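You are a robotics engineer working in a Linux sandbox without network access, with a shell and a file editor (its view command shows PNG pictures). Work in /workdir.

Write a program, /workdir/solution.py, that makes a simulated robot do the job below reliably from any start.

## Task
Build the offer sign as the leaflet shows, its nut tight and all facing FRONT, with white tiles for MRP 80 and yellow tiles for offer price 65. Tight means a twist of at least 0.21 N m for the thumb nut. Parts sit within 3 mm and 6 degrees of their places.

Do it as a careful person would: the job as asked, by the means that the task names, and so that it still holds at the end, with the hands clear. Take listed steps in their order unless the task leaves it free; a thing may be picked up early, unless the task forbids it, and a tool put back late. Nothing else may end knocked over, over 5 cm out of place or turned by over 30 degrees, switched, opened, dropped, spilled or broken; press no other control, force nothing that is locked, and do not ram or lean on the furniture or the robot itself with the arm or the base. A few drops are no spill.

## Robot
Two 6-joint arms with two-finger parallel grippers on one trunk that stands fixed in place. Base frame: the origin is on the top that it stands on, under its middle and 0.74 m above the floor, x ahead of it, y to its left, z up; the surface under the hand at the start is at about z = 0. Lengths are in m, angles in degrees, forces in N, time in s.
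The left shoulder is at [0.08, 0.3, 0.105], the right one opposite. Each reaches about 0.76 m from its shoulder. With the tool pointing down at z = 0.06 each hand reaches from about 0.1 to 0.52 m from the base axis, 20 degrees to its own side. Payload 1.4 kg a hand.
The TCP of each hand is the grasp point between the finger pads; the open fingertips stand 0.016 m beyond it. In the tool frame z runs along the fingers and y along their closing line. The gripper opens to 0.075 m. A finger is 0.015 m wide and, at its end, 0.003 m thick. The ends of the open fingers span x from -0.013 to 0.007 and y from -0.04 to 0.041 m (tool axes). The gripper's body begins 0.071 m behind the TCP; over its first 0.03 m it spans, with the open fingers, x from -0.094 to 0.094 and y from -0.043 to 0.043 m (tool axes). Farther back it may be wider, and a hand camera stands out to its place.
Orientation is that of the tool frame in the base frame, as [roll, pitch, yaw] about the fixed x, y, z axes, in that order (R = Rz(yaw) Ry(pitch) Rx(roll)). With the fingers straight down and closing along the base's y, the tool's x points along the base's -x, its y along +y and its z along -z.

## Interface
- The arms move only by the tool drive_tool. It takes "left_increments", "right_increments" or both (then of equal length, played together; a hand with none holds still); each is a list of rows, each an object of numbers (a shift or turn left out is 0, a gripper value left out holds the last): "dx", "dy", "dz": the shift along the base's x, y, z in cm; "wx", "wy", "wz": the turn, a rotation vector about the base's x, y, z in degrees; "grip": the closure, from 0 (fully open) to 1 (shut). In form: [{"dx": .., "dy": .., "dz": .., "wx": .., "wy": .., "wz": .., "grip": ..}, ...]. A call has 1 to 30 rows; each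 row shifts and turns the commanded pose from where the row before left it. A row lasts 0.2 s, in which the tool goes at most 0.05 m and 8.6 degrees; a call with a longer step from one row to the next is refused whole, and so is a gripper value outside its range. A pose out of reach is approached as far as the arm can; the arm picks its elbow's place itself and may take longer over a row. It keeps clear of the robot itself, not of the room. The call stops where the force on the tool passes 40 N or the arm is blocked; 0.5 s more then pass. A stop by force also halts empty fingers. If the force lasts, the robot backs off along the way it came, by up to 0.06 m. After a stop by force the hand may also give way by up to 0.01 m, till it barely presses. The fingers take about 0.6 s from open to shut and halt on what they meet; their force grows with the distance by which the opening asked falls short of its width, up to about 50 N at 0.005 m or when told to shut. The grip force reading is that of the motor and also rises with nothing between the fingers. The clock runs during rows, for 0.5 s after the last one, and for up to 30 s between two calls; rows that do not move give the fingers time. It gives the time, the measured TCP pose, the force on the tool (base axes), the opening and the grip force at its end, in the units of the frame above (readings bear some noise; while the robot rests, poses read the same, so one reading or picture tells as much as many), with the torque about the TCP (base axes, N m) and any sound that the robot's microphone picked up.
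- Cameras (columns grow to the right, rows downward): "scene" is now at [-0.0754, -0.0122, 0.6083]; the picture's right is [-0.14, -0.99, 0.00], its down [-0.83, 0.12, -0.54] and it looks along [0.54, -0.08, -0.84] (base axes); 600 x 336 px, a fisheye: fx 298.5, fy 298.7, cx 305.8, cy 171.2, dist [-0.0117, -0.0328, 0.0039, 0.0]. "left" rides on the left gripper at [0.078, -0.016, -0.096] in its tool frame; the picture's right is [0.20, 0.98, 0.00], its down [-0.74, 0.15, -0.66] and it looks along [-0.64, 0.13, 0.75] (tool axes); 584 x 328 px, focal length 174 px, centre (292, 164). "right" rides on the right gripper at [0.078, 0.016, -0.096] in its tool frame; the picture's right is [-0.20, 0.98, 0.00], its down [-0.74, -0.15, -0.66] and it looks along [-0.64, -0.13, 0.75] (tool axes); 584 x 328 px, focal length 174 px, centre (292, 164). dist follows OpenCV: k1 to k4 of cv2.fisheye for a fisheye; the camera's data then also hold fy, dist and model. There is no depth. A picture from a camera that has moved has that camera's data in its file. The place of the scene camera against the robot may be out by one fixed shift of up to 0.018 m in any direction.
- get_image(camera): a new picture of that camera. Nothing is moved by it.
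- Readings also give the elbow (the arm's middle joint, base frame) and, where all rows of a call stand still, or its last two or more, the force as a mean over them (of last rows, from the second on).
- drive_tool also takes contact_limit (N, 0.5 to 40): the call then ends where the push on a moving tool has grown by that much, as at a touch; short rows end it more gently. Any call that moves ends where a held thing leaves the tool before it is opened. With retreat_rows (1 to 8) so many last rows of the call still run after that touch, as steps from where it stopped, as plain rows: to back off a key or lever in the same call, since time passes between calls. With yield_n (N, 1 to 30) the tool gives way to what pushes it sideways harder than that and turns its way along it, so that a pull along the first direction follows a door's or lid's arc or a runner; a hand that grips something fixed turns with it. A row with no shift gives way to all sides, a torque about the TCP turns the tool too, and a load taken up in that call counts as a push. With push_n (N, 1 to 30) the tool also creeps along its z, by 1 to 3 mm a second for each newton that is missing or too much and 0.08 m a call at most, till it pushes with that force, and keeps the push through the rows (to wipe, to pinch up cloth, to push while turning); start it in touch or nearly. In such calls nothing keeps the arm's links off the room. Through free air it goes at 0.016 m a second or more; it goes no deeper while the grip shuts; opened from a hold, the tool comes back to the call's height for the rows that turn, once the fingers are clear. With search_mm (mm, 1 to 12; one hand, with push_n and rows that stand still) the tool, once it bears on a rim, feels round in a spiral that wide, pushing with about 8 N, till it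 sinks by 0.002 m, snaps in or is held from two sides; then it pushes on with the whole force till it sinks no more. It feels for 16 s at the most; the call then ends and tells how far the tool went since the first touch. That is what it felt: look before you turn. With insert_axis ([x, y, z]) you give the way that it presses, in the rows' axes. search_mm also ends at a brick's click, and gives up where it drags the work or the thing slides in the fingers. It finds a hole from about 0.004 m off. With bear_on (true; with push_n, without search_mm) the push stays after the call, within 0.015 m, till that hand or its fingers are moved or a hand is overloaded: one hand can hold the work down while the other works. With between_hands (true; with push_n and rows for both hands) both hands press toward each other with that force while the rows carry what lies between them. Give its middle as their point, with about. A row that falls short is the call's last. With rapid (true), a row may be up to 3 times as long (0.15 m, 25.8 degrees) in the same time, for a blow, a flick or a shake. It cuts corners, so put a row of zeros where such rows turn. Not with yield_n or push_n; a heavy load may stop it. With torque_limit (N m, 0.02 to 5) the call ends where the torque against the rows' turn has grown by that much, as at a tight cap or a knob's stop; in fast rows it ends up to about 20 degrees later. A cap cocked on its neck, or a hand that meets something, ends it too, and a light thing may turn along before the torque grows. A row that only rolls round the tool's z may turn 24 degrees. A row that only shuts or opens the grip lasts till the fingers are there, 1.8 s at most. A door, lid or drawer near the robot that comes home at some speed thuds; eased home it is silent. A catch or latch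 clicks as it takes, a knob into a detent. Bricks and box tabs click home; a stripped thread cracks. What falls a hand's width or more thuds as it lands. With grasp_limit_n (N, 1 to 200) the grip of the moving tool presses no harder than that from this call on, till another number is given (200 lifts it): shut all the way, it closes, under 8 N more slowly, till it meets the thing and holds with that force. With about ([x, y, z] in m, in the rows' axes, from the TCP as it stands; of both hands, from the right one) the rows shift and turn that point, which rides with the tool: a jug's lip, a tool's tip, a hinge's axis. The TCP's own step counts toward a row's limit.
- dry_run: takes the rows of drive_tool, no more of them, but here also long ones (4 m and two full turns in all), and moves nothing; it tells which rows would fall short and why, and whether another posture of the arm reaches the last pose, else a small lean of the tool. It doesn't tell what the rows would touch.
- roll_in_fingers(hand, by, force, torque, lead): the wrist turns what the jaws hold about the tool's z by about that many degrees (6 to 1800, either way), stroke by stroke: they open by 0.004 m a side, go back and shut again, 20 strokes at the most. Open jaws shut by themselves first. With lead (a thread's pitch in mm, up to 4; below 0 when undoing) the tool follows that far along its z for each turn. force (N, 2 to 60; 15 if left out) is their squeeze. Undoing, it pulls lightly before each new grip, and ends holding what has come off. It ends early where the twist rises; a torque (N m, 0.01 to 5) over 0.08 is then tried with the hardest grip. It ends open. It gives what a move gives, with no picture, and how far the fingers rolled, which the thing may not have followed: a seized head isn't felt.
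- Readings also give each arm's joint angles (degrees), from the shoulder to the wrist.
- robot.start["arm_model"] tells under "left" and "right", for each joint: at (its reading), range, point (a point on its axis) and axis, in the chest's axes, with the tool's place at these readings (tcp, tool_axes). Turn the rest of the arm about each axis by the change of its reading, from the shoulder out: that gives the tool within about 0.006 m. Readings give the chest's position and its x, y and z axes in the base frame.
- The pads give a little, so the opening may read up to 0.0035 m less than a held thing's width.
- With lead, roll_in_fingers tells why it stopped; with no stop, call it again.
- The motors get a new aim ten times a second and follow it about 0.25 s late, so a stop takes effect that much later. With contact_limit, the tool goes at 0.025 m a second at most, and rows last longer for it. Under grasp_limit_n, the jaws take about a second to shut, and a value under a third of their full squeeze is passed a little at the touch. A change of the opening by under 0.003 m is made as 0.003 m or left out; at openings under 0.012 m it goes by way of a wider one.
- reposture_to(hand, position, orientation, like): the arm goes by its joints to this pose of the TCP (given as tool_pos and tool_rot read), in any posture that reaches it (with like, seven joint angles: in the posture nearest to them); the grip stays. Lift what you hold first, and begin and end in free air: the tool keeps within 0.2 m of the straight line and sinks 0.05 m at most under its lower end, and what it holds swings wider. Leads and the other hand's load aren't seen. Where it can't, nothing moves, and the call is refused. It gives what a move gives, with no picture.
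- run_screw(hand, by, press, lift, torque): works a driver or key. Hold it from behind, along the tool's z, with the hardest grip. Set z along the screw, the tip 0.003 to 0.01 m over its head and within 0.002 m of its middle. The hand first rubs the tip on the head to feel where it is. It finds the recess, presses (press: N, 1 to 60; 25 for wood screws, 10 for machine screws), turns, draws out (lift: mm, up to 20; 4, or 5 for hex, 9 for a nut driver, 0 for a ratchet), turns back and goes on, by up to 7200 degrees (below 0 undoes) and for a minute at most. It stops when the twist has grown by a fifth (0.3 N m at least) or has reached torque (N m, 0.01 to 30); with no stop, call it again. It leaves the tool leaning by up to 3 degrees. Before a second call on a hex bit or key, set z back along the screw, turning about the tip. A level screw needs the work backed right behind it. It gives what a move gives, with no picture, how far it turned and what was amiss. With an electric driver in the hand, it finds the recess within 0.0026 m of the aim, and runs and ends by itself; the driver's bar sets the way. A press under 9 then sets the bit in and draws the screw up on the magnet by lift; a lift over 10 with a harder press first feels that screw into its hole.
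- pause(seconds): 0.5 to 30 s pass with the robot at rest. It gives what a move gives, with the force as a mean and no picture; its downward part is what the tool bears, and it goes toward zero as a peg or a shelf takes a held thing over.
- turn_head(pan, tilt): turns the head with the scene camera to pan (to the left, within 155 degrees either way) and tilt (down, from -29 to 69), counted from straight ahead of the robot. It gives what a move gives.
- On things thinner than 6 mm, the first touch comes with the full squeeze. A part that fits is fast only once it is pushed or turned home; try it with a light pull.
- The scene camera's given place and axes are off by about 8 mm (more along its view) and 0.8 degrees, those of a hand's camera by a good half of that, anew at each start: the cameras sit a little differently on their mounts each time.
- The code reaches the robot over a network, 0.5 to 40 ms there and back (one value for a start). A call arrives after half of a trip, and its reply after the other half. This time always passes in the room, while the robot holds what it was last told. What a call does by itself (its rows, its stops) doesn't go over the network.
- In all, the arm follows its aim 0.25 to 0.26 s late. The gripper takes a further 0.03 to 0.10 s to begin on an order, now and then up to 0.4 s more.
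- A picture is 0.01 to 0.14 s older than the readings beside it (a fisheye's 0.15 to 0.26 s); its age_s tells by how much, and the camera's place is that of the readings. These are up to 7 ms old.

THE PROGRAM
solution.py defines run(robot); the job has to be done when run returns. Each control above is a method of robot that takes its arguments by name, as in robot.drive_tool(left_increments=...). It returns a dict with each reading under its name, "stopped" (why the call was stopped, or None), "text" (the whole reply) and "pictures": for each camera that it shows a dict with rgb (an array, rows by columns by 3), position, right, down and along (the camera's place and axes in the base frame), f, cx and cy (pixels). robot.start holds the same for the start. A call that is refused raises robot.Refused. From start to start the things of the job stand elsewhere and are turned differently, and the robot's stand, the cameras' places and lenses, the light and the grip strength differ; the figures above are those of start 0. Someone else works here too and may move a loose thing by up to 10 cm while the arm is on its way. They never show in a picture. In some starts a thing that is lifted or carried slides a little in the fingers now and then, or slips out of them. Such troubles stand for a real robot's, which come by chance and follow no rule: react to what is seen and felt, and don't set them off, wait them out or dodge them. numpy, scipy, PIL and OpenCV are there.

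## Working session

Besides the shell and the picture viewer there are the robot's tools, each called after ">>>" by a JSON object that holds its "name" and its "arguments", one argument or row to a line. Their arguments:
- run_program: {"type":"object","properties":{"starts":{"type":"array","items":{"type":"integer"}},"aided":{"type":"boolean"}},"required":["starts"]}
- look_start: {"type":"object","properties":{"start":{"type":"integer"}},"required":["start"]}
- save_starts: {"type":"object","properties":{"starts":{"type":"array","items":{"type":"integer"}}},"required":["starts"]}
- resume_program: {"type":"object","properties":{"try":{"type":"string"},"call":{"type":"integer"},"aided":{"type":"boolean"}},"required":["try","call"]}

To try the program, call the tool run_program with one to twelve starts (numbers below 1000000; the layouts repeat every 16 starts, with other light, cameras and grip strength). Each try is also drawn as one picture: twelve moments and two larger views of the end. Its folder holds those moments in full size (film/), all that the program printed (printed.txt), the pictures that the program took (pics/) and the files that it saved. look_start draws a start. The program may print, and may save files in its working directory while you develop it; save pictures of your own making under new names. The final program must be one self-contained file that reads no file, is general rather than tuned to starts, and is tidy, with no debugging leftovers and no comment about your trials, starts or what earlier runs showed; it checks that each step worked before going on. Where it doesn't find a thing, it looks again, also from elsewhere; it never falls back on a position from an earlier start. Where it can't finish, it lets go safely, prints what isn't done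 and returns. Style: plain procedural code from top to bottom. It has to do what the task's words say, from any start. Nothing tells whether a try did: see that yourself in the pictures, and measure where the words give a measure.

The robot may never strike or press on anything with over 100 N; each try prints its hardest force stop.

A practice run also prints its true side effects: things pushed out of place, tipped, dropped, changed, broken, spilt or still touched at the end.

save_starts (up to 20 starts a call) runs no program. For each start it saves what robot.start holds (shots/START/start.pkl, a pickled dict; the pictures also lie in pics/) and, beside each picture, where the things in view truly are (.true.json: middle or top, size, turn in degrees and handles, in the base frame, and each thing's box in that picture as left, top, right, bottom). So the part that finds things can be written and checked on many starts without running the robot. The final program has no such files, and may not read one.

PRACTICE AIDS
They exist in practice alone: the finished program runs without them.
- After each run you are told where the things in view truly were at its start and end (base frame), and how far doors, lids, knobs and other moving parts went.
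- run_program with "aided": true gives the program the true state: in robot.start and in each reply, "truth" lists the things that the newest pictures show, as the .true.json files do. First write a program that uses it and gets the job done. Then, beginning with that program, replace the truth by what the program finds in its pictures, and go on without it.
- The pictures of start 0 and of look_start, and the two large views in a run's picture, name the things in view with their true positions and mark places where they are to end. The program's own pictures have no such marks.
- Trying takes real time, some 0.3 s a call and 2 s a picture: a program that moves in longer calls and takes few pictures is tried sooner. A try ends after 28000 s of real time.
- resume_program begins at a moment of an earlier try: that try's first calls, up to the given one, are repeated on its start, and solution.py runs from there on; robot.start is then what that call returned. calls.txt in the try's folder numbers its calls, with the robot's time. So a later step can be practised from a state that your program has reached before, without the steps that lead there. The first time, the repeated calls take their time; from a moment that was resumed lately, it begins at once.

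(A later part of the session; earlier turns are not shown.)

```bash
            if arm_room(s, hand, arm.q, arm.width, obstacles(s, HANDS), load_of(s, hand)) < 0.008:
                line_to(s, hand, raised(pose_of(s, hand), 0.03), pace=0.4)


def persist(s, action, *arguments):
    """Does an action, and after a setback does it again."""
    for attempt in range(5):
        try:
            if attempt:
                recover(s)
            return action(s, *arguments)
        except (Setback, s.robot.Refused) as setback:
            print(f"Setback: {setback}")
            note("SETBACK", setback)
    raise Setback(f"{action.__name__} failed")


def build(s):
    rouse(s)
    persist(s, survey)
    tiles = persist(s, read_tiles, PRICES)
    steps = [("column", "foot", shift(0, 0, FOOT_TOP)), ("rail", "foot", shift(0, 0, RAIL_SEAT)),
             ("nut", "foot", shift(0, 0, THREAD_START))]
    steps += [(name, "rail", shift(x, 0, SLOT_FLOOR)) for name, x in zip(tiles, SLOT_X)]
    steps += [("header", "rail", shift(0, 0, SLOT_FLOOR))]
    for k, (name, _, _) in enumerate(steps):
        checkpoint(s, f"step{k}")
        persist(s, mount, steps[k:])
        if name == "nut":
            persist(s, tighten_nut)
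    park(s, *HANDS)


def run(robot):
    s = dev_state(robot)
    try:
        build(s)
    except Setback as setback:
        print(f"Not done: {setback}")
EOF
python - <<'EOF'
t=open('/workdir/src/k_seek.py').read()
t=t.replace('''def survey(s):
    """Finds all parts from the head, then gets to know each arm's errors from a few looks of its own."""
    for hand in HANDS:''','''def rouse(s):
    """Lifts the arms out of the head's view and finds the parts from there."""
    for hand in HANDS:''').replace('''    map_clutter(s, pic)
    for hand in HANDS:
        for posture''','''    map_clutter(s, pic)


def survey(s):
    """Gets to know each arm's errors from a few looks of its own, and makes sure of all parts."""
    for hand in HANDS:
        park(s, OTHER[hand])
        for posture''').replace('''        park(s, hand)
    locate(''','''    locate(''')
open('/workdir/src/k_seek.py','w').write(t)
EOF
cat > dev/s1.py <<'EOF'
from util import *
os.environ['V']='1'
print({k:v.holds.shape for k,v in HOLDS.items()})
steps=[("column", "foot", shift(0, 0, FOOT_TOP)), ("rail", "foot", shift(0, 0, RAIL_SEAT)),("nut", "foot", shift(0, 0, THREAD_START))]
steps += [(name, "rail", shift(x, 0, SLOT_FLOOR)) for name, x in zip(['tile 2','tile 0','tile 4','tile 3'], SLOT_X)]+[("header", "rail", shift(0, 0, SLOT_FLOOR))]
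for k in map(int,sys.argv[1].split(',')):
    run=('18/%d' if k<4 else '19/%d')%(k+16)
    L=load(run); it=[i for i in L if i['name']=='get_image'][0]; s=state(it); c,p=picture(it); TP={}
    for i in L: TP.update(truth_poses(i['reply'].get('truth')))
    os.environ['V']=''
    enter(s, "scene camera", "table", given_eye(p), spread_of(10, 10, 14, 0.8, 0.8, 0.8)); pic=prepare(s,c,p); find_missing(s,pic); fit_picture(s, pic, ("rack", "stand") + LOOSE); map_clutter(s,pic)
    if 'column' not in s.things: enter(s,'column','table',TP['column'],np.zeros(6))
    if pose_of(s,'rail')[:2,0]@TP['rail'][:2,0]<0: turn_round(s,'rail')
    os.environ['V']='1' if len(sys.argv)>2 else ''; t0=time.time()
    try: site=choose_site(s,steps)
    except Setback as e: print(k,e,time.time()-t0); continue
    path=foot_path(pose_of(s,'foot'),site); out=f"{k}: foot {(to_twist(pose_of(s,'foot'))*U)[[0,1,5]].round()} site {(to_twist(site)*U)[[0,1,5]].round()} {time.time()-t0:.0f}s way {in_the_way(s,path)} slide {best_slide(s,path) and best_slide(s,path)[0]} |"
    for j,(name,parent,seat) in enumerate(steps):
        t=as_built(s,site,steps[:j]); c=best_carry(t,name,station_of(t,name),station(t,parent,seat))
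        out+=f" {name[:3]}:"+(f"{c.hand[0]}{c.margin:.1f}/{np.degrees(np.arccos(-c.hold[2,2])):.0f}" if c else '-')
    print(out,flush=True)
EOF
cd dev; timeout 550 python s1.py 0,3 v
```

```text
{'foot': (216, 1, 4, 4), 'column': (22, 16, 4, 4), 'rail': (16, 1, 4, 4), 'nut': (7, 16, 4, 4), 'white': (52, 1, 4, 4), 'header': (94, 1, 4, 4), 'yellow': (52, 1, 4, 4)}
site 731 [210.7 -92.3   0.    0.    0.  -68.7] 0.71 2.87 []
0: foot [ 269. -111.  -17.] site [211. -92. -69.] 7s way [] slide right | col:l1.0/35 rai:r1.0/7 nut:r1.0/7 til:r1.0/14 til:r1.0/21 til:r1.0/21 til:r0.4/7 hea:l1.0/21
site 480 [ 156.1  -57.     0.    -0.    -0.  -128.6] 0.62 6.12 []
site 105 [ 311.7 -137.6    0.     0.     0.   -47.7] 1.48 5.01 ['rail']
3: foot [ 159. -116. -155.] site [ 312. -138.  -48.] 8s way ['rail'] slide right | col:l1.0/35 rai:r0.2/0 nut:r0.4/0 til:r0.7/14 til:l0.3/42 til:r1.0/21 til:r0.8/14 hea:l1.0/42
```

```bash
cd /workdir && ls . src dev runs | head -120 && wc -l src/* && cat build.py dev/hook.py
```

```text
.:
build.py
dev
pics
runs
shots
solution.py
src
start0
v

dev:
B12.pkl
B8.pkl
B8b.pkl
L8.pkl
ba.py
c1.py
c2.py
c3.py
c4.py
cal.py
calib.py
common.py
digits.pkl
f1.py
f2.py
f3.py
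f4.py
f5.py
f6.py
f7.py
f8.py
geo.py
hook.py
k1.py
kin.py
kin0.py
lg.py
mont.py
mot0.py
mounts.pkl
s1.py
src_w3
t1.py
t10.py
t11.py
t12.py
t13.py
t14.py
t15.py
t16.py
t2.py
t3.py
t4.py
t5.py
t6.py
t7.py
t8.py
t9.py
tr.py
util.py
vw.py
x1.py
x2.py
x3.py
x3lib.py
x4.py
x5.py
x6.py
x6lib.py
x7.py
x8.py
y1.py

runs:
002_start1
003_start3
004_start0
005_start8
006_start12
007_start10
008_start5
008_start9
009_start5
010_start10
011_start0
012_start3
013_start3
014_start3
015_start3
016_start3
017_start3
018_start16
018_start17
018_start18
018_start19
019_start20
019_start21
019_start22
019_start23
019_start24
019_start25
019_start26
019_start27
019_start28
019_start29
019_start30
019_start31

src:
a_math.py
b_arm.py
c_parts.py
d_hand.py
e_pic.py
f_filter.py
g_fit.py
h_find.py
i_move.py
   86 src/a_math.py
  101 src/b_arm.py
  152 src/c_parts.py
   39 src/d_hand.py
  126 src/e_pic.py
  170 src/f_filter.py
  142 src/g_fit.py
  133 src/h_find.py
  114 src/i_move.py
  184 src/j_plan.py
  161 src/k_seek.py
  198 src/l_hold.py
  154 src/m_site.py
  265 src/n_build.py
 2025 total
import sys,glob,re
# usage: build.py [extra dev files...]   concatenates src modules (+ dev files) into solution.py
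def strip(t): return re.sub(r'^from (?:[a-z]_\w+|util|hook) import \*\n','',t,flags=re.M)
parts=[strip(open(f).read()).strip('\n') for f in sorted(glob.glob('/workdir/src/[a-z]_*.py'))+sys.argv[1:]]
open('/workdir/solution.py','w').write('\n\n\n'.join(parts)+'\n')
# ---- development logging
import pickle, copy, time
np.set_printoptions(precision=2,suppress=True,linewidth=200)
TN={'sign foot':'foot','price rail':'rail','sign column':'column','thumb nut':'nut','header board':'header'}
for _k,_n in enumerate(['zero','three','eight','five','six','seven']): TN[_n+' tile']='tile %d'%_k
U=np.array([1e3,1e3,1e3,57.3,57.3,57.3])
def truth_poses(truth):
    out={}
    for t in truth or []:
        if t['name'] in TN:
            c=t['centre']; out[TN[t['name']]]=shift(c[0],c[1],c[2]-t['size'][2]/2)@turn(2,t['yaw']*DEG)
    return out
def freeze(s):
    st=copy.copy(s); st.robot=None; st.clutter=None; st.reading={a:b for a,b in st.reading.items() if a!='pictures'}
    st.things={a:SimpleNamespace(**{**vars(b),'model':None}) for a,b in st.things.items()}
    return pickle.dumps(st)
SPY=[None]
class Spy:
    def __init__(self,robot):
        self.robot=robot; self.start=robot.start; self.Refused=robot.Refused; self.n=0; self.s=None; self.truth={}; self.log=open('log.pkl','wb'); self.notes=open('notes.txt','w'); SPY[0]=self; self.t0=time.time()
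    def __getattr__(self,name):
        def call(**k):
            state=freeze(self.s) if name=='get_image' and self.s is not None else None
            r=getattr(self.robot,name)(**k); self.n+=1
            self.truth.update(truth_poses(r.get('truth')))
            rr=dict(r)
            if rr.get('pictures'): rr['pictures']={c:{**p,'rgb':cv2.imencode('.png',p['rgb'])[1]} for c,p in rr['pictures'].items()}
            pickle.dump(dict(n=self.n,name=name,args=k,reply=rr,state=state),self.log); self.log.flush()
            return r
        return call
def fitline(fits): return ' '.join(f"{n.replace('tile ','t')[:4]}:{f.share:.2f}{'' if fits_well(f) else '!'}" for n,f in fits.items() if f is not None)
def err(s,name):
    T=SPY[0] and SPY[0].truth.get(name)
    if T is None or name not in s.things: return None
    P=pose_of(s,name); return np.r_[(P[:3,3]-T[:3,3])*1e3,wrap(yaw_of(P)-yaw_of(T))/DEG*(name not in ROUND)].round(1)
def short(s,h):
    r=s.reading; return f"F={np.array(r.get(h+'_mean force',r[h+'_wrist_force'])).round(1)} T={r[h+'_ft_torque']} w={r[h+'_width']*1e3:.1f}"
def note(*a):
    out=[]
    if SPY[0] is None and not __import__('os').environ.get('V'): return
    for x in a:
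        if isinstance(x,SimpleNamespace) and hasattr(x,'fits'): out.append('   look '+x.camera[:5]+' '+fitline(x.fits))
        elif isinstance(x,SimpleNamespace) and hasattr(x,'arms'):
            if len(a)>1 and isinstance(a[1],str) and a[1] in PARTS: out.append(f'err {err(x,a[1])}')
            if len(a)>1 and isinstance(a[1],str) and a[1] in HANDS: out.append(short(x,a[1]))
        elif isinstance(x,np.ndarray) and x.shape==(6,): out.append(str((x*U).round(1)))
        elif isinstance(x,np.ndarray) and x.shape==(4,4): out.append(str((to_twist(x)*U).round(1)))
        elif isinstance(x,float): out.append(f'{x:.3g}')
        else: out.append(str(x))
    p=SPY[0]
    if p is None: print(*out)
    else: print(f'#{p.n} {time.time()-p.t0:.0f}s',*out,file=p.notes,flush=True)
def checkpoint(s,label):
    open(f'ck_{label}.pkl','wb').write(pickle.dumps((freeze(s),s.robot.n,s.robot.truth))); note('CHECKPOINT',label)
def thaw(data):
    s=pickle.loads(data)
    for t in s.things.values(): t.model=MODELS.get(t.kind)
    if np.ndim(s.heights): s.clutter=2*CELL*(ndimage.distance_transform_edt(s.heights[...,None]<=np.arange(60)*2*CELL)-0.5)
    return s
def restore(robot,run,label):
    import glob
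    data,n,truth=pickle.load(open(glob.glob(f'/workdir/runs/{run}/ck_{label}.pkl')[0],'rb'))
    s=thaw(data); s.robot=Spy(robot); s.robot.n=n; s.robot.truth=truth; s.robot.s=s
    return s
def dev_state(robot):
    robot=Spy(robot); s=new_state(robot); robot.s=s; return s
```

```bash
cd /workdir && cat src/a_math.py src/b_arm.py src/c_parts.py
```

```text
"""Builds the offer sign: foot, column, price rail, thumb nut, four tiles and the header board.

One filter holds the arms' errors, the cameras' mounts and the poses of all parts, and is fed by
fitting edge models of the parts to each picture. Moves are planned against that estimate.
Lengths are in metres and angles in radians; a pose is a 4 x 4 matrix.
"""
from types import SimpleNamespace

import cv2
import numpy as np
from scipy import ndimage
from scipy.spatial import ConvexHull
from scipy.spatial.transform import Rotation

DEG = np.pi / 180
MM = 0.001
X, Y, Z = np.eye(3)


class Setback(Exception):
    """An attempt at a step of the job has failed."""


# ---------------------------------------------------------------- poses

def turn(axis, angle):
    """Pose that turns about base axis 0, 1 or 2; an array of angles gives an array of poses."""
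    angle = np.asarray(angle, float)
    i, j = (axis + 1) % 3, (axis + 2) % 3
    pose = np.tile(np.eye(4), angle.shape + (1, 1))
    pose[..., i, i] = pose[..., j, j] = np.cos(angle)
    pose[..., j, i] = np.sin(angle)
    pose[..., i, j] = -np.sin(angle)
    return pose


def shift(x, y, z):
    pose = np.tile(np.eye(4), np.broadcast(x, y, z).shape + (1, 1))
    pose[..., 0, 3], pose[..., 1, 3], pose[..., 2, 3] = x, y, z
    return pose


def raised(pose, height):
    return shift(0, 0, height) @ pose


def inverse(pose):
    return np.linalg.inv(pose)


def apply(pose, points):
    return np.asarray(points) @ np.swapaxes(pose[..., :3, :3], -1, -2) + (
        pose[..., None, :3, 3] if np.ndim(points) > 1 else pose[..., :3, 3])


def from_twist(twist):
    pose = shift(*twist[:3])
    pose[:3, :3] = Rotation.from_rotvec(twist[3:]).as_matrix()
    return pose


def to_twist(pose):
    return np.r_[pose[:3, 3], Rotation.from_matrix(pose[:3, :3]).as_rotvec()]


def adjoint(pose):
    """Takes a twist given in the pose's own frame into its parent's frame."""
    rotation = pose[:3, :3]
    return np.block([[rotation, np.cross(pose[:3, 3], rotation.T).T], [np.zeros((3, 3)), rotation]])


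def yaw_of(pose):
    return np.arctan2(pose[..., 1, 0], pose[..., 0, 0])


def on_table(pose):
    return shift(*pose[:2, 3], 0) @ turn(2, yaw_of(pose))


def wrap(angle):
    return (angle + np.pi) % (2 * np.pi) - np.pi


def ramp(value, zero, one):
    return np.clip((value - zero) / (one - zero), 0, 1)

from a_math import *
# ---------------------------------------------------------------- arms
# Joints of both arms: azimuth, shoulder, elbow, wrist pitch, wrist lean, roll.

HANDS = ("left", "right")
SIDE = {"left": 1, "right": -1}
OTHER = {"left": "right", "right": "left"}
BASE = {hand: shift(0.06, 0.3 * SIDE[hand], 0.105) for hand in HANDS}
SHOULDER, UPPER_ARM, FOREARM, WRIST = 0.02, 0.264, (0.245, 0.06), 0.074
DOWN = np.diag([-1.0, 1.0, -1.0, 1.0])
TOOL = DOWN @ shift(0.044, 0, 0.1663)
JOINT_LOW = np.array([-120, -50, 12, -80, -70, -117]) * DEG
JOINT_HIGH = np.array([120, 100, 150, 87.3, 70, 117]) * DEG
STICTION = np.array([0.33, 0.8, 0.72, 0.8, 0.52, 0.48]) * DEG

# An arm's errors: base twist, joint offsets, flex under its weight, backlash, play left by the last move.
ARM_SPREAD = np.r_[np.array([10, 4, 2]) * MM, np.array([0.3, 0.4, 0.3, 0.6, 0.6, 0.6, 3, 3, 3]) * DEG,
                   np.array([0, 0.8, 1, 3, 4, 2]) * DEG, [0.08 * DEG] * 6, [0.1 * DEG] * 6]
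ARM_MEAN = np.r_[np.zeros(3), np.array([0, -0.7, 0, 0, 0, 0, 0, 0, 0]) * DEG,
                 np.array([0, 0.8, 1, 3.8, 5, 1]) * DEG, np.array([0.14, 0.05, 0.03, 0.05, 0.08, 0.05]) * DEG, np.zeros(6)]
OFFSET, FLEX, LASH, PLAY = (slice(k, k + 6) for k in (6, 12, 18, 24))


def links(hand, q):
    """Poses of upper arm, forearm, wrist, hand and tool for one row or many rows of joint angles."""
    q = np.moveaxis(q, -1, 0)
    upper = BASE[hand] @ turn(2, q[0]) @ shift(SHOULDER, 0, 0) @ turn(1, q[1])
    fore = upper @ shift(0, 0, UPPER_ARM) @ turn(1, q[2] - np.pi / 2)
    wrist = fore @ shift(FOREARM[0], 0, FOREARM[1]) @ turn(1, q[3] - np.pi / 2)
    stem = wrist @ shift(0, 0, -WRIST) @ turn(0, -q[4])
    return upper, fore, wrist, stem, stem @ turn(2, -q[5]) @ TOOL


def forward(hand, q):
    return links(hand, q)[-1]


def backward(hand, pose):
    """Joint angles for one or many tool poses; NaN where the arm is too short."""
    stem = inverse(BASE[hand]) @ pose @ inverse(TOOL)
    x, y, z = np.moveaxis(stem[..., :3, 3], -1, 0)
    azimuth = np.arctan2(y, x)
    axes = turn(2, -azimuth) @ stem
    pitch = np.arctan2(axes[..., 0, 2], axes[..., 2, 2])
    out, up = np.hypot(x, y) - SHOULDER + WRIST * np.sin(pitch), z + WRIST * np.cos(pitch)
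    length = np.hypot(*FOREARM)
    cosine = (out ** 2 + up ** 2 - UPPER_ARM ** 2 - length ** 2) / (2 * UPPER_ARM * length)
    bend = np.arccos(np.where(np.abs(cosine) < 1, cosine, np.nan))
    shoulder = np.arctan2(out, up) - np.arctan2(length * np.sin(bend), UPPER_ARM + length * np.cos(bend))
    elbow = bend + np.arctan2(FOREARM[1], FOREARM[0])
    return np.stack([azimuth, shoulder, elbow, pitch + np.pi - shoulder - elbow,
                     np.arcsin(np.clip(axes[..., 1, 2], -1, 1)), np.arctan2(-axes[..., 1, 0], axes[..., 1, 1])], -1)


def joint_room(q):
    """Least distance of any joint from its end, negative beyond it."""
    return np.nan_to_num(np.minimum(q - JOINT_LOW, JOINT_HIGH - q).min(-1), nan=-1.0)


def weight_levers(hand, q):
    """Lever arms with which the arm's weight loads each joint."""
    upper, fore, wrist, stem, tool = links(hand, q)
    middle = apply(tool, [-0.03, 0, -0.12])
    levers = [np.zeros(middle.shape[:-1])]
    for link, axis, sign in ((upper, 1, 1), (fore, 1, 1), (wrist, 1, 1), (stem, 0, -1), (stem, 2, -1)):
        levers.append(sign * np.cross(link[..., :3, axis], middle - link[..., :3, 3])[..., 2] * -1)
    forearm = 0.125 * np.cos(q[..., 1] + q[..., 2] - 104 * DEG)
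    levers[1] = levers[1] + forearm + 0.16 * np.sin(q[..., 1])
    levers[2] = levers[2] + forearm
    return np.stack(levers, -1)


def base_error(hand, errors):
    return BASE[hand] @ from_twist(errors[:6]) @ inverse(BASE[hand])


def joint_errors(hand, arm, q):
    errors = arm.errors
    return errors[OFFSET] + errors[FLEX] * weight_levers(hand, q) - errors[LASH] * arm.slack + errors[PLAY]


def true_pose(s, hand, q):
    """Where the tool truly is when the motors read q."""
    arm = s.arms[hand]
    return base_error(hand, arm.errors) @ forward(hand, q + joint_errors(hand, arm, q))


def motor_angles(s, hand, pose):
    """What the motors read when the tool truly is at the pose."""
    arm = s.arms[hand]
    q = backward(hand, inverse(base_error(hand, arm.errors)) @ pose)
    return q - joint_errors(hand, arm, q)


def joint_twists(hand, q):
    """Twist of the tool, in its own frame, for a turn of each joint."""
    upper, fore, wrist, stem, tool = links(hand, q)
    to_tool = inverse(tool)
    joints = ((BASE[hand], 5, 1), (upper, 4, 1), (fore, 4, 1), (wrist, 4, 1), (stem, 3, -1), (stem, 5, -1))
    return np.stack([sign * adjoint(to_tool @ link)[:, axis] for link, axis, sign in joints], 1)

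from b_arm import *
# ---------------------------------------------------------------- parts
# Each part stands on z = 0 of its own frame and faces -y. A row of edges holds a point, its
# tangent, the normals of the faces to its left and right, and their materials.

RED, YELLOW, GREEN, WOOD, DARK, PALE, HOLE, METAL = range(8)
FOOT_TOP, ROD_TOP = 0.016, 0.136
COLUMN_HEIGHT, RAIL_HEIGHT, NUT_HEIGHT, TILE_HEIGHT, HEADER_HEIGHT = 0.07, 0.034, 0.016, 0.062, 0.13
SLOT_X, LEG_X = (-0.094, -0.052, 0.052, 0.094), 0.126
RACK_TOP, STAND_TOP = 0.022, 0.028
TILES = [f"tile {k}" for k in range(6)]
# What stands in each holder: name, kind and place.
RIDERS = {"stand": [("header", "header", (0, 0, 0.006))],
          "rack": [(name, ("white", "yellow")[k // 3], (0.05 * (k % 3 - 1), 0.07 * (k // 3 - 0.5), 0.006))
                   for k, name in enumerate(TILES)]}


def line(start, end, left, right, materials, count):
    start, end = np.array(start, float), np.array(end, float)
    tangent = (end - start) / np.linalg.norm(end - start)
    return [np.r_[start + (end - start) * t, tangent, left, right, materials]
            for t in np.linspace(0, 1, count + 2)[1:-1]]


def rectangle(x, y, width, depth):
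    return np.array([[-1, -1], [1, -1], [1, 1], [-1, 1]]) * [width / 2, depth / 2] + [x, y]


def outline(corners, z, normal, materials, counts, printed=False):
    edges = []
    for k, (a, b) in enumerate(zip(corners, np.roll(corners, -1, 0))):
        side = normal if printed else np.cross(np.r_[b - a, 0] / np.linalg.norm(b - a), normal)
        edges += line(np.r_[a, z], np.r_[b, z], normal, side, materials, counts[k % 2])
    return edges


def block(x, width, depth, low, high, material, counts, top=True, bottom=True):
    corners, both = rectangle(x, 0, width, depth), (material, material)
    edges = outline(corners, high, Z, both, counts) if top else []
    edges += outline(corners[::-1], low, -Z, both, counts) if bottom else []
    for corner, left, right in zip(corners, (-X, -Y, X, Y), (-Y, X, Y, -X)):
        edges += line(np.r_[corner, low], np.r_[corner, high], left, right, both, counts[2])
    return edges


def ring(centre, radius, normal, outward, materials, count, start=0.0, sweep=2 * np.pi):
    spokes = [np.array([np.cos(a), np.sin(a), 0]) for a in start + (np.arange(count) + 0.5) / count * sweep]
    return [np.r_[centre + radius * u, np.cross(normal, outward * u), normal, outward * u, materials] for u in spokes]


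def solid(corners):
    """Convex body round the corners: inside, planes[:, :3] @ p + planes[:, 3] is negative for each plane."""
    return SimpleNamespace(corners=np.array(corners), planes=np.unique(ConvexHull(corners).equations.round(6), axis=0))


def prism(corners, low, high):
    return solid([[x, y, z] for x, y in corners for z in (low, high)])


def box(x, width, depth, low, high):
    return prism(rectangle(x, 0, width, depth), low, high)


def cylinder(radius, low, high):
    return prism(apply(turn(2, np.arange(16) * np.pi / 8), radius * X)[:, :2], low, high)


def model(edges, solids=(), rods=(), creases=True):
    """Rods are upright cylinders on the part's axis: radius, bottom, top, material, samples."""
    solids = list(solids) + [cylinder(*rod[:3]) for rod in rods]
    return SimpleNamespace(edges=np.array(edges), solids=solids, rods=rods, creases=creases)


def foot_model():
    x, y, radius, dark = 0.0614, 0.0364, 0.0182, (DARK, DARK)
    edges = outline(rectangle(0, -0.038, 0.09, 0.02), FOOT_TOP, Z, (YELLOW, DARK), (14, 6), printed=True)
    for normal, z in ((Z, 0.0155), (-Z, 0.0026)):
        for k, corner in enumerate(((x, y), (-x, y), (-x, -y), (x, -y))):
            edges += ring(np.r_[corner, z], radius, normal, 1, dark, 4, k * np.pi / 2, np.pi / 2)
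        for out, half, far, count in ((X, y, x, 10), (-X, y, x, 10), (Y, x, y, 16), (-Y, x, y, 16)):
            along, middle = np.cross(normal, out) * half, out * (far + radius) + z * Z
            edges += line(middle - along, middle + along, normal, out, dark, count)
    plate = prism(np.vstack([rectangle(0, 0, 0.134, 0.109), rectangle(0, 0, 0.159, 0.084)]), 0.003, 0.0155)
    return model(edges, [plate], [(0.004, FOOT_TOP, ROD_TOP, METAL, 16)], creases=False)


def rail_model():
    edges = block(0, 0.276, 0.028, 0, RAIL_HEIGHT, RED, (40, 5, 5))
    for x in SLOT_X:
        edges += outline(rectangle(x, 0, 0.0376, 0.0136)[::-1], RAIL_HEIGHT, Z, (RED, HOLE), (6, 3))
    for x in (-LEG_X, LEG_X):
        edges += outline(rectangle(x, 0, 0.0136, 0.0136)[::-1], RAIL_HEIGHT, Z, (RED, HOLE), (3, 3))
    edges += ring(RAIL_HEIGHT * Z, 0.0047, Z, -1, (RED, HOLE), 10)
    return model(edges, [box(0, 0.276, 0.028, 0, RAIL_HEIGHT)])


def header_model():
    low, stripe = 0.0708, 0.0765
    edges = block(0, 0.264, 0.008, stripe, HEADER_HEIGHT, GREEN, (40, 2, 9), bottom=False)
    for side in (-1, 1):
        face, along = side * 0.004 * Y, side * X
        edges += line(face - 0.13 * along + stripe * Z, face + 0.13 * along + stripe * Z,
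                      side * Y, side * Y, (YELLOW, GREEN), 30)
        edges += line(face + 0.118 * along + low * Z, face - 0.118 * along + low * Z,
                      side * Y, -Z, (YELLOW, GREEN), 30)
        edges += block(side * LEG_X, 0.012, 0.012, 0.0008, low, GREEN, (3, 3, 14), top=False)
    legs = [box(side * LEG_X, 0.012, 0.012, 0, low) for side in (-1, 1)]
    return model(edges, [box(0, 0.264, 0.008, low, HEADER_HEIGHT)] + legs)


def column_model():
    top = COLUMN_HEIGHT * Z
    edges = ring(top, 0.013, Z, 1, (PALE, METAL), 24) + ring(top, 0.0045, Z, -1, (PALE, HOLE), 14)
    edges += ring(0 * Z, 0.013, -Z, 1, (METAL, METAL), 20)
    return model(edges, rods=[(0.013, 0, COLUMN_HEIGHT, METAL, 14)])


def nut_model():
    top = NUT_HEIGHT * Z
    edges = ring(top, 0.0157, Z, 1, (DARK, DARK), 24) + ring(top, 0.0041, Z, -1, (DARK, HOLE), 10)
    edges += ring(0.004 * Z, 0.0157, -Z, 1, (DARK, DARK), 24)
    return model(edges, rods=[(0.0157, 0.004, NUT_HEIGHT, DARK, 3)])


def block_model(width, depth, height, material, counts):
    return model(block(0, width, depth, 0, height, material, counts), [box(0, width, depth, 0, height)])


MODELS = {
    "foot": foot_model(), "rail": rail_model(), "header": header_model(),
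    "column": column_model(), "nut": nut_model(),
    "white": block_model(0.036, 0.012, TILE_HEIGHT, PALE, (7, 3, 12)),
    "yellow": block_model(0.036, 0.012, TILE_HEIGHT, YELLOW, (7, 3, 12)),
    "rack": block_model(0.165, 0.115, RACK_TOP, WOOD, (20, 14, 4)),
    "stand": block_model(0.3, 0.04, STAND_TOP, WOOD, (30, 6, 4)),
}



def filled_rack():
    tiles = [(MODELS[kind], place) for _, kind, place in RIDERS["rack"]]
    return model(np.vstack([MODELS["rack"].edges] + [tile.edges + np.r_[place, np.zeros(11)] for tile, place in tiles]),
                 MODELS["rack"].solids + [solid(tile.solids[0].corners + place) for tile, place in tiles])


def filled_stand():
    """The header may lean either way, so it only counts for what it may hide."""
    legs = [box(side * LEG_X, 0.016, 0.02, STAND_TOP, 0.08) for side in (-1, 1)]
    return model(MODELS["stand"].edges, MODELS["stand"].solids + legs + [box(0, 0.27, 0.024, 0.072, 0.14)])


AS_FOUND = {**MODELS, "rack": filled_rack(), "stand": filled_stand()}
```

```bash
cd /workdir && cat src/d_hand.py src/e_pic.py src/f_filter.py
```

```text
from c_parts import *
# ---------------------------------------------------------------- the robot's own shape

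OPEN = 0.075
# A finger is a tapering plate; its corners are given in the tool's frame with its pad on y = 0.
FINGER_OUTER = np.array([[6.85, 3, 11], [7.36, 6.98, -13.2], [7.48, 22.6, -51]]) * MM
FINGER_FAR = np.array([[-5.69, -0.56, 13.9], [-52.4, 2.06, -39]]) * MM
FINGER_TIP = np.array([[7, 0, 16], [7, 3, 16], [-7, 0, 16], [-7, 3, 16]]) * MM
FINGER_WAIST = np.array([[7.5, 0, -13], [7.5, 7, -13], [-31, 0, -13], [-31, 7, -13]]) * MM
FINGER_ROOT = np.array([[9, 0, -68], [9, 29, -68], [-80, 0, -68], [-80, 29, -68]]) * MM
BODY = solid([[x, y, z] for x in (-0.094, 0.008) for y in (-0.05, 0.05) for z in (-0.066, -0.1)])
LINK_SOLIDS = ([box(0, 0.075, 0.085, -0.045, 0.3)], [box(0.125, 0.31, 0.07, 0.0, 0.095)],
               [box(0, 0.07, 0.07, -0.07, 0.035), box(0.027, 0.122, 0.066, -0.107, -0.04)],
               [cylinder(0.034, -0.07, 0.02)])
MOUNTINGS = [("pole", np.eye(4), [cylinder(0.056, 0, 0.05)]), ("scene camera", np.eye(4), [box(-0.005, 0.07, 0.07, 0, 0.5)])]
MOUNTINGS += [("base", BASE[hand], [cylinder(0.045, -0.105, 0), box(0, 0.08, 0.21, -0.105, -0.095)]) for hand in HANDS]


def camera_solids(hand):
    """The hand's camera and the stalk that it sits on."""
    middle = np.array([0.083, -0.017 * SIDE[hand], -0.102])
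    cube = np.array([[x, y, z] for x in (-1, 1) for y in (-1, 1) for z in (-1, 1)])
    return [solid(middle + 0.02 * cube), solid(np.vstack([middle + 0.007 * cube, [-0.02, 0, -0.125] + 0.007 * cube]))]


def finger_model(side):
    """The finger on that side of the tool's y, with the edges that the hand's own camera sees."""
    flip, dark, edges = np.array([1, side, 1]), (DARK, DARK), []
    for a, b, left, right, count in ((FINGER_OUTER[1], FINGER_OUTER[0], X, Y + 0.2 * Z, 8),
                                     (FINGER_OUTER[2], FINGER_OUTER[1], X, Y + 0.4 * Z, 16),
                                     (FINGER_FAR[0], FINGER_FAR[1], -Y, Z - X, 20)):
        start, end = (a, b)[::side]
        edges += line(start * flip, end * flip, left * flip, right * flip, dark, count)
    halves = ((FINGER_TIP, FINGER_WAIST), (FINGER_WAIST, FINGER_ROOT))
    return model(edges, [solid(np.vstack(half) * flip) for half in halves], creases=False)


FINGERS = {side: finger_model(side) for side in (-1, 1)}
CAMERA_SOLIDS = {hand: camera_solids(hand) for hand in HANDS}
from d_hand import *
# ---------------------------------------------------------------- pictures

EDGE_BIAS = 0.2  # pixels by which blur moves an edge toward its darker side


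def project(pic, points):
    """Pixels of points given in the camera's frame."""
    x, y, z = np.moveaxis(points, -1, 0)
    if pic.dist is None:
        scale = 1 / np.maximum(z, MM)
    else:
        radius = np.hypot(x, y) + 1e-12
        angle = np.arctan2(radius, z)
        scale = angle * np.polyval(pic.dist, angle ** 2) / radius
    return np.stack([x * scale, y * scale], -1) * pic.focal + pic.centre


def sight_lines(pic, pixels):
    """Directions, in the camera's frame, in which the pixels look."""
    flat = (pixels - pic.centre) / pic.focal
    if pic.dist is None:
        return np.concatenate([flat, np.ones_like(flat[..., :1])], -1)
    angle = radius = np.linalg.norm(flat, axis=-1, keepdims=True) + 1e-12
    for _ in range(8):
        angle = radius / np.polyval(pic.dist, angle ** 2)
    return np.concatenate([flat * np.sin(angle) / radius, np.cos(angle)], -1)


def sample(image, pixels):
    pixels = pixels.astype(np.float32)
    return cv2.remap(image, pixels[..., 0], pixels[..., 1], cv2.INTER_LINEAR, borderMode=cv2.BORDER_REPLICATE)


def in_frame(pic, points, margin=3):
    pixels = project(pic, points)
    return (points[..., 2] > 0.02) & (pixels > margin).all(-1) & (pixels < pic.size - 1 - margin).all(-1)


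def table_colour(pic, eye):
    """Colour of the bare table top, or None where too little of it shows."""
    rows, columns = np.mgrid[2:pic.size[1]:5, 2:pic.size[0]:5]
    lines = sight_lines(pic, np.stack([columns, rows], -1)) @ eye[:3, :3].T
    spots = eye[:3, 3] - lines * eye[2, 3] / np.minimum(lines[..., 2:], -0.001)
    colours = pic.rgb[rows, columns]
    bright = colours.max(-1)
    bare = (np.abs(spots[..., :2] - [0.26, 0]) < [0.26, 0.42]).all(-1) & (bright > 80) & (colours.min(-1) > 0.68 * bright)
    return np.median(colours[bare], 0) if bare.sum() > 150 else None


def material_maps(colours):
    """Likeness to each material of colours that are given relative to the table top's."""
    r, g, b = np.moveaxis(colours, -1, 0)
    top = colours.max(-1)
    r_g, g_b, r_b = (r - g) / (top + 0.06), (g - b) / (top + 0.06), (r - b) / (top + 0.06)
    maps = np.ones(top.shape + (8,), np.float32)
    maps[..., RED] = ramp(r_g, 0.22, 0.42) * ramp(g_b, 0.17, 0.08)
    maps[..., YELLOW] = ramp(np.minimum(r_b, g_b), 0.35, 0.55) * ramp(r_g, 0.2, 0.1) * ramp(top, 0.25, 0.4)
    maps[..., GREEN] = ramp(-r_g, 0.03, 0.11) * ramp(g_b, 0.05, 0.15) * ramp(top, 0.85, 0.65)
    maps[..., WOOD] = ramp(r_b, 0.12, 0.25) * ramp(r_g, 0.05, 0.12) * ramp(r_g, 0.45, 0.35) * ramp(g_b, 0.03, 0.08)
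    maps[..., DARK] = ramp(top, 0.72, 0.48) * ramp(np.maximum(r_b, g_b), 0.2, 0.08)
    maps[..., PALE] = ramp(np.maximum(r_b, g_b), 0.02, -0.08) * ramp(top, 0.45, 0.7)
    return maps


def facing_edges(part, eye):
    """The part's edges that face an eye in its frame: point, tangent, material on the left and on the right.

    The right material is -1 on the part's outline, where something else lies behind the edge.
    """
    edges = part.edges
    view = eye - edges[:, :3]
    view /= np.linalg.norm(view, axis=1, keepdims=True)
    left, right = (edges[:, 6:9] * view).sum(1), (edges[:, 9:12] * view).sum(1)
    left_seen, right_seen, rim = left > 0.02, right > 0.02, edges[:, 13] == HOLE
    crease = (np.minimum(left, right) > 0.1) & (part.creases | (edges[:, 12] != edges[:, 13]))
    keep = np.where(rim, left > 0.15, (left_seen != right_seen) | crease)
    rows = [np.c_[edges[:, :3], edges[:, 3:6] * np.where(left_seen, 1, -1)[:, None],
                  np.where(left_seen, edges[:, 12], edges[:, 13]), np.where(crease | rim, edges[:, 13], -1)][keep]]
    distance = np.hypot(eye[0], eye[1])
    for radius, low, high, material, count in part.rods:
        for side in (-1, 1) if distance > 1.2 * radius else ():
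            angle = np.arctan2(eye[1], eye[0]) + side * np.arccos(radius / distance)
            rows += [[radius * np.cos(angle), radius * np.sin(angle), z, 0, 0, side, material, -1]
                     for z in np.linspace(low, high, count + 2)[1:-1]]
    return np.vstack(rows)


def hides(solids, eye, points, grow):
    """Which of the points the solids hide from the eye, all in one frame."""
    hidden = np.zeros(len(points), bool)
    for planes in (body.planes for body in solids):
        rate = (points - eye) @ planes[:, :3].T + 1e-12
        crossing = (grow - planes[:, 3] - planes[:, :3] @ eye) / rate
        enter, leave = np.where(rate < 0, crossing, 0).max(1), np.where(rate > 0, crossing, 1).min(1)
        hidden |= np.maximum(enter, 0) < np.minimum(leave, 1)
    return hidden


def find_edges(pic, edges, spread):
    """Looks along each edge sample's normal for the step that suits its materials: offset and trust."""
    reach = int(5 * max(0.8, spread.max())) + 5
    steps = np.arange(-reach, reach + 1) * 0.5
    at = edges.pixel[:, None] + steps[:, None] * edges.normal[:, None]
    along = edges.normal[:, None, ::-1] * [1, -1]
    colours = sum(sample(pic.rgb, at + k * along) for k in (-1, 0, 1)) / 3
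    maps = np.concatenate([sample(pic.maps[..., :4], at), sample(pic.maps[..., 4:], at)], -1)
    each = np.arange(len(at))
    left, right = maps[each, :, edges.left], maps[each, :, edges.right]
    change = colours[:, 6:-4] - colours[:, 4:-6]
    strength = np.linalg.norm(change, axis=2)
    beyond = np.select(
        [edges.right[:, None] == HOLE, edges.right[:, None] >= 0, edges.left[:, None] == METAL],
        [change[..., 0] < 0, np.maximum(right[:, 9:-1], right[:, 8:-2]), 1.0],
        1 - 0.85 * np.minimum(left[:, 9:-1], left[:, 8:-2]))
    trust = np.maximum(left[:, 1:-9], left[:, 2:-8]) * beyond * strength / (strength + 14)
    trust[:, 1:-1] *= (strength[:, 1:-1] >= strength[:, :-2]) & (strength[:, 1:-1] > strength[:, 2:])
    trust[:, [0, -1]] = 0
    strongest = cv2.dilate(strength, np.ones((1, 9), np.uint8)) + 1e-6
    rank = trust * (strength / strongest) ** 2 * np.exp(-0.5 * (steps[5:-5] / spread[:, None]) ** 2)
    best = np.clip(rank.argmax(1), 1, rank.shape[1] - 2)
    a, b, c = (strength[each, best + k] for k in (-1, 0, 1))
    offset = steps[5:-5][best] + 0.25 * np.clip((a - c) / np.minimum(a - 2 * b + c, -1e-6), -1, 1)
    offset += EDGE_BIAS * np.sign(change[each, best].sum(1))
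    return offset, trust[each, best] * (rank[each, best] > 0.01)

from e_pic import *
# ---------------------------------------------------------------- the estimate
# Each thing has a pose on a parent (the table, a hand or another thing) and six states: a twist in its own frame.

PARTS = ["foot", "rail", "rack", "stand", "header", "nut", "column"] + TILES
CAMERAS = ["scene camera", "left camera", "right camera"]
STATES = 2 * len(ARM_SPREAD) + 6 * len(PARTS + CAMERAS)


def spread_of(x, y, z, roll, pitch, yaw):
    """Standard deviations of a twist, from millimetres and degrees."""
    return np.array([x * MM, y * MM, z * MM, roll * DEG, pitch * DEG, yaw * DEG])


def read_pose(reading, hand):
    pose = shift(*reading[hand + "_tool_pos"])
    pose[:3, :3] = Rotation.from_euler("xyz", reading[hand + "_tool_rot"], degrees=True).as_matrix()
    return pose


def given_eye(picture):
    pose = shift(*picture["position"])
    pose[:3, :3] = Rotation.from_matrix(np.c_[picture["right"], picture["down"], picture["along"]]).as_matrix()
    return pose


def new_state(robot):
    s = SimpleNamespace(robot=robot, reading=robot.start, arms={}, things={}, cov=np.zeros((STATES, STATES)),
                        random=np.random.default_rng(0), table={}, heights=0, clutter=None, last_seen={},
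                        site=None, rail_checked=False)
    for k, hand in enumerate(HANDS):
        pose, at = read_pose(robot.start, hand), slice(k * len(ARM_SPREAD), (k + 1) * len(ARM_SPREAD))
        q = backward(hand, pose)
        s.arms[hand] = SimpleNamespace(at=at, errors=ARM_MEAN.copy(), q=q, aim=q, slack=np.zeros(6),
                                       sticks=np.array([-STICTION, STICTION]),
                                       width=robot.start[hand + "_width"])
        s.cov[at, at] = np.diag(ARM_SPREAD ** 2)
        mount = inverse(pose) @ given_eye(robot.start["pictures"][hand])
        enter(s, hand + " camera", hand, mount, spread_of(5, 5, 5, 0.45, 0.45, 0.45))
    return s


def enter(s, name, parent, pose, spread, kind=None):
    """Puts a thing into the estimate and forgets what was known of it."""
    first = 2 * len(ARM_SPREAD) + 6 * (PARTS + CAMERAS).index(name)
    at = slice(first, first + 6)
    s.things[name] = SimpleNamespace(at=at, parent=parent, pose=pose, model=MODELS.get(kind or name), kind=kind or name)
    s.cov[at], s.cov[:, at] = 0, 0
    s.cov[at, at] = np.diag(spread ** 2)


def loosen(s, name, spread, frame=np.eye(4)):
    """Allows for a small unseen move of a thing, in a frame that is given in its own."""
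    root = adjoint(frame) * spread
    s.cov[s.things[name].at, s.things[name].at] += root @ root.T


def turn_round(s, name):
    """Takes the other side of a part for its front."""
    thing, signs = s.things[name], np.array([-1, -1, 1, -1, -1, 1])
    thing.pose = thing.pose @ turn(2, np.pi)
    s.cov[thing.at] *= signs[:, None]
    s.cov[:, thing.at] *= signs


def forget(s, name):
    s.last_seen[name] = pose_of(s, name)
    del s.things[name]


def parent_of(s, name):
    return s.things[name].parent if name in s.things else None


def held_by(s, hand):
    return next((name for name in PARTS if parent_of(s, name) == hand), None)


def riders_of(s, parent):
    """The parts that move with a hand or a part."""
    direct = [name for name in PARTS if parent_of(s, name) == parent]
    return direct + [name for rider in direct for name in riders_of(s, rider)]


def pose_of(s, name):
    if name in HANDS:
        return true_pose(s, name, s.arms[name].q)
    return np.eye(4) if name == "table" else pose_of(s, s.things[name].parent) @ s.things[name].pose


def slope_of(s, name):
    """Twist of a hand or thing, in its own frame, for a change of each state."""
    slope = np.zeros((6, STATES))
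    if name in HANDS:
        arm = s.arms[name]
        q = arm.q + joint_errors(name, arm, arm.q)
        twists = joint_twists(name, q)
        slope[:, arm.at] = np.hstack([adjoint(inverse(forward(name, q)) @ BASE[name]), twists,
                                      twists * weight_levers(name, arm.q), -twists * arm.slack, twists])
    elif name != "table":
        thing = s.things[name]
        slope = adjoint(inverse(thing.pose)) @ slope_of(s, thing.parent)
        slope[:, thing.at] += np.eye(6)
    return slope


def relative(s, name, seen_from):
    """Pose of one thing in another's frame, and its slope."""
    pose = inverse(pose_of(s, seen_from)) @ pose_of(s, name)
    return pose, slope_of(s, name) - adjoint(inverse(pose)) @ slope_of(s, seen_from)


def hand_over(s, name, parent):
    """Lets a thing ride on another parent from now on, where it is."""
    thing = s.things[name]
    pose, slope = relative(s, name, parent)
    change = np.eye(STATES)
    change[thing.at] = slope
    s.cov = change @ s.cov @ change.T
    thing.pose, thing.parent = pose, parent


def nudge(s, change):
    for arm in s.arms.values():
        arm.errors = arm.errors + change[arm.at]
    for thing in s.things.values():
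        thing.pose = thing.pose @ from_twist(change[thing.at])


def observe(s, name, seen_from, pose, weight, offset=np.eye(4)):
    """Takes in that a frame on the thing has this pose in another's frame, with the given information matrix."""
    values, vectors = np.linalg.eigh((weight + weight.T) / 2)
    root, total = (vectors * np.sqrt(np.maximum(values, 0))).T, np.zeros(STATES)
    for _ in range(2):
        now, slope = relative(s, name, seen_from)
        slope = root @ adjoint(inverse(offset)) @ slope
        gain = s.cov @ slope.T @ np.linalg.inv(slope @ s.cov @ slope.T + np.eye(6))
        change = gain @ (root @ to_twist(inverse(now @ offset) @ pose) + slope @ total) - total
        nudge(s, change)
        total += change
    s.cov -= gain @ slope @ s.cov
    s.cov = (s.cov + s.cov.T) / 2


def allow_for_move(s, hand, size):
    """After a move the joints' play is another one, and their offsets are known a little less well."""
    arm = s.arms[hand]
    play, offsets = (np.arange(STATES)[arm.at][which] for which in (PLAY, OFFSET))
    arm.errors[PLAY] = 0
    s.cov[play], s.cov[:, play] = 0, 0
    s.cov[play, play] = (0.07 * DEG) ** 2
    s.cov[offsets, offsets] += (0.1 * DEG) ** 2 * size


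def finger_offset(s, hand, side):
    return shift(0, side * s.arms[hand].width / 2, 0)


def hand_bodies(s, hand):
    """Name, pose and solids of each piece of an arm."""
    arm, tool = s.arms[hand], pose_of(s, hand)
    poses = base_error(hand, arm.errors) @ np.array(links(hand, arm.q + joint_errors(hand, arm, arm.q)))
    bodies = [(hand + " link", pose, solids) for pose, solids in zip(poses, LINK_SOLIDS)]
    bodies += [(f"{hand} finger {side}", tool @ finger_offset(s, hand, side), FINGERS[side].solids) for side in FINGERS]
    return bodies + [(hand + " body", tool, [BODY]), (hand + " camera", tool, CAMERA_SOLIDS[hand])]


def all_bodies(s):
    parts = [(name, pose_of(s, name), s.things[name].model.solids) for name in PARTS if name in s.things]
    return parts + hand_bodies(s, "left") + hand_bodies(s, "right") + MOUNTINGS
```

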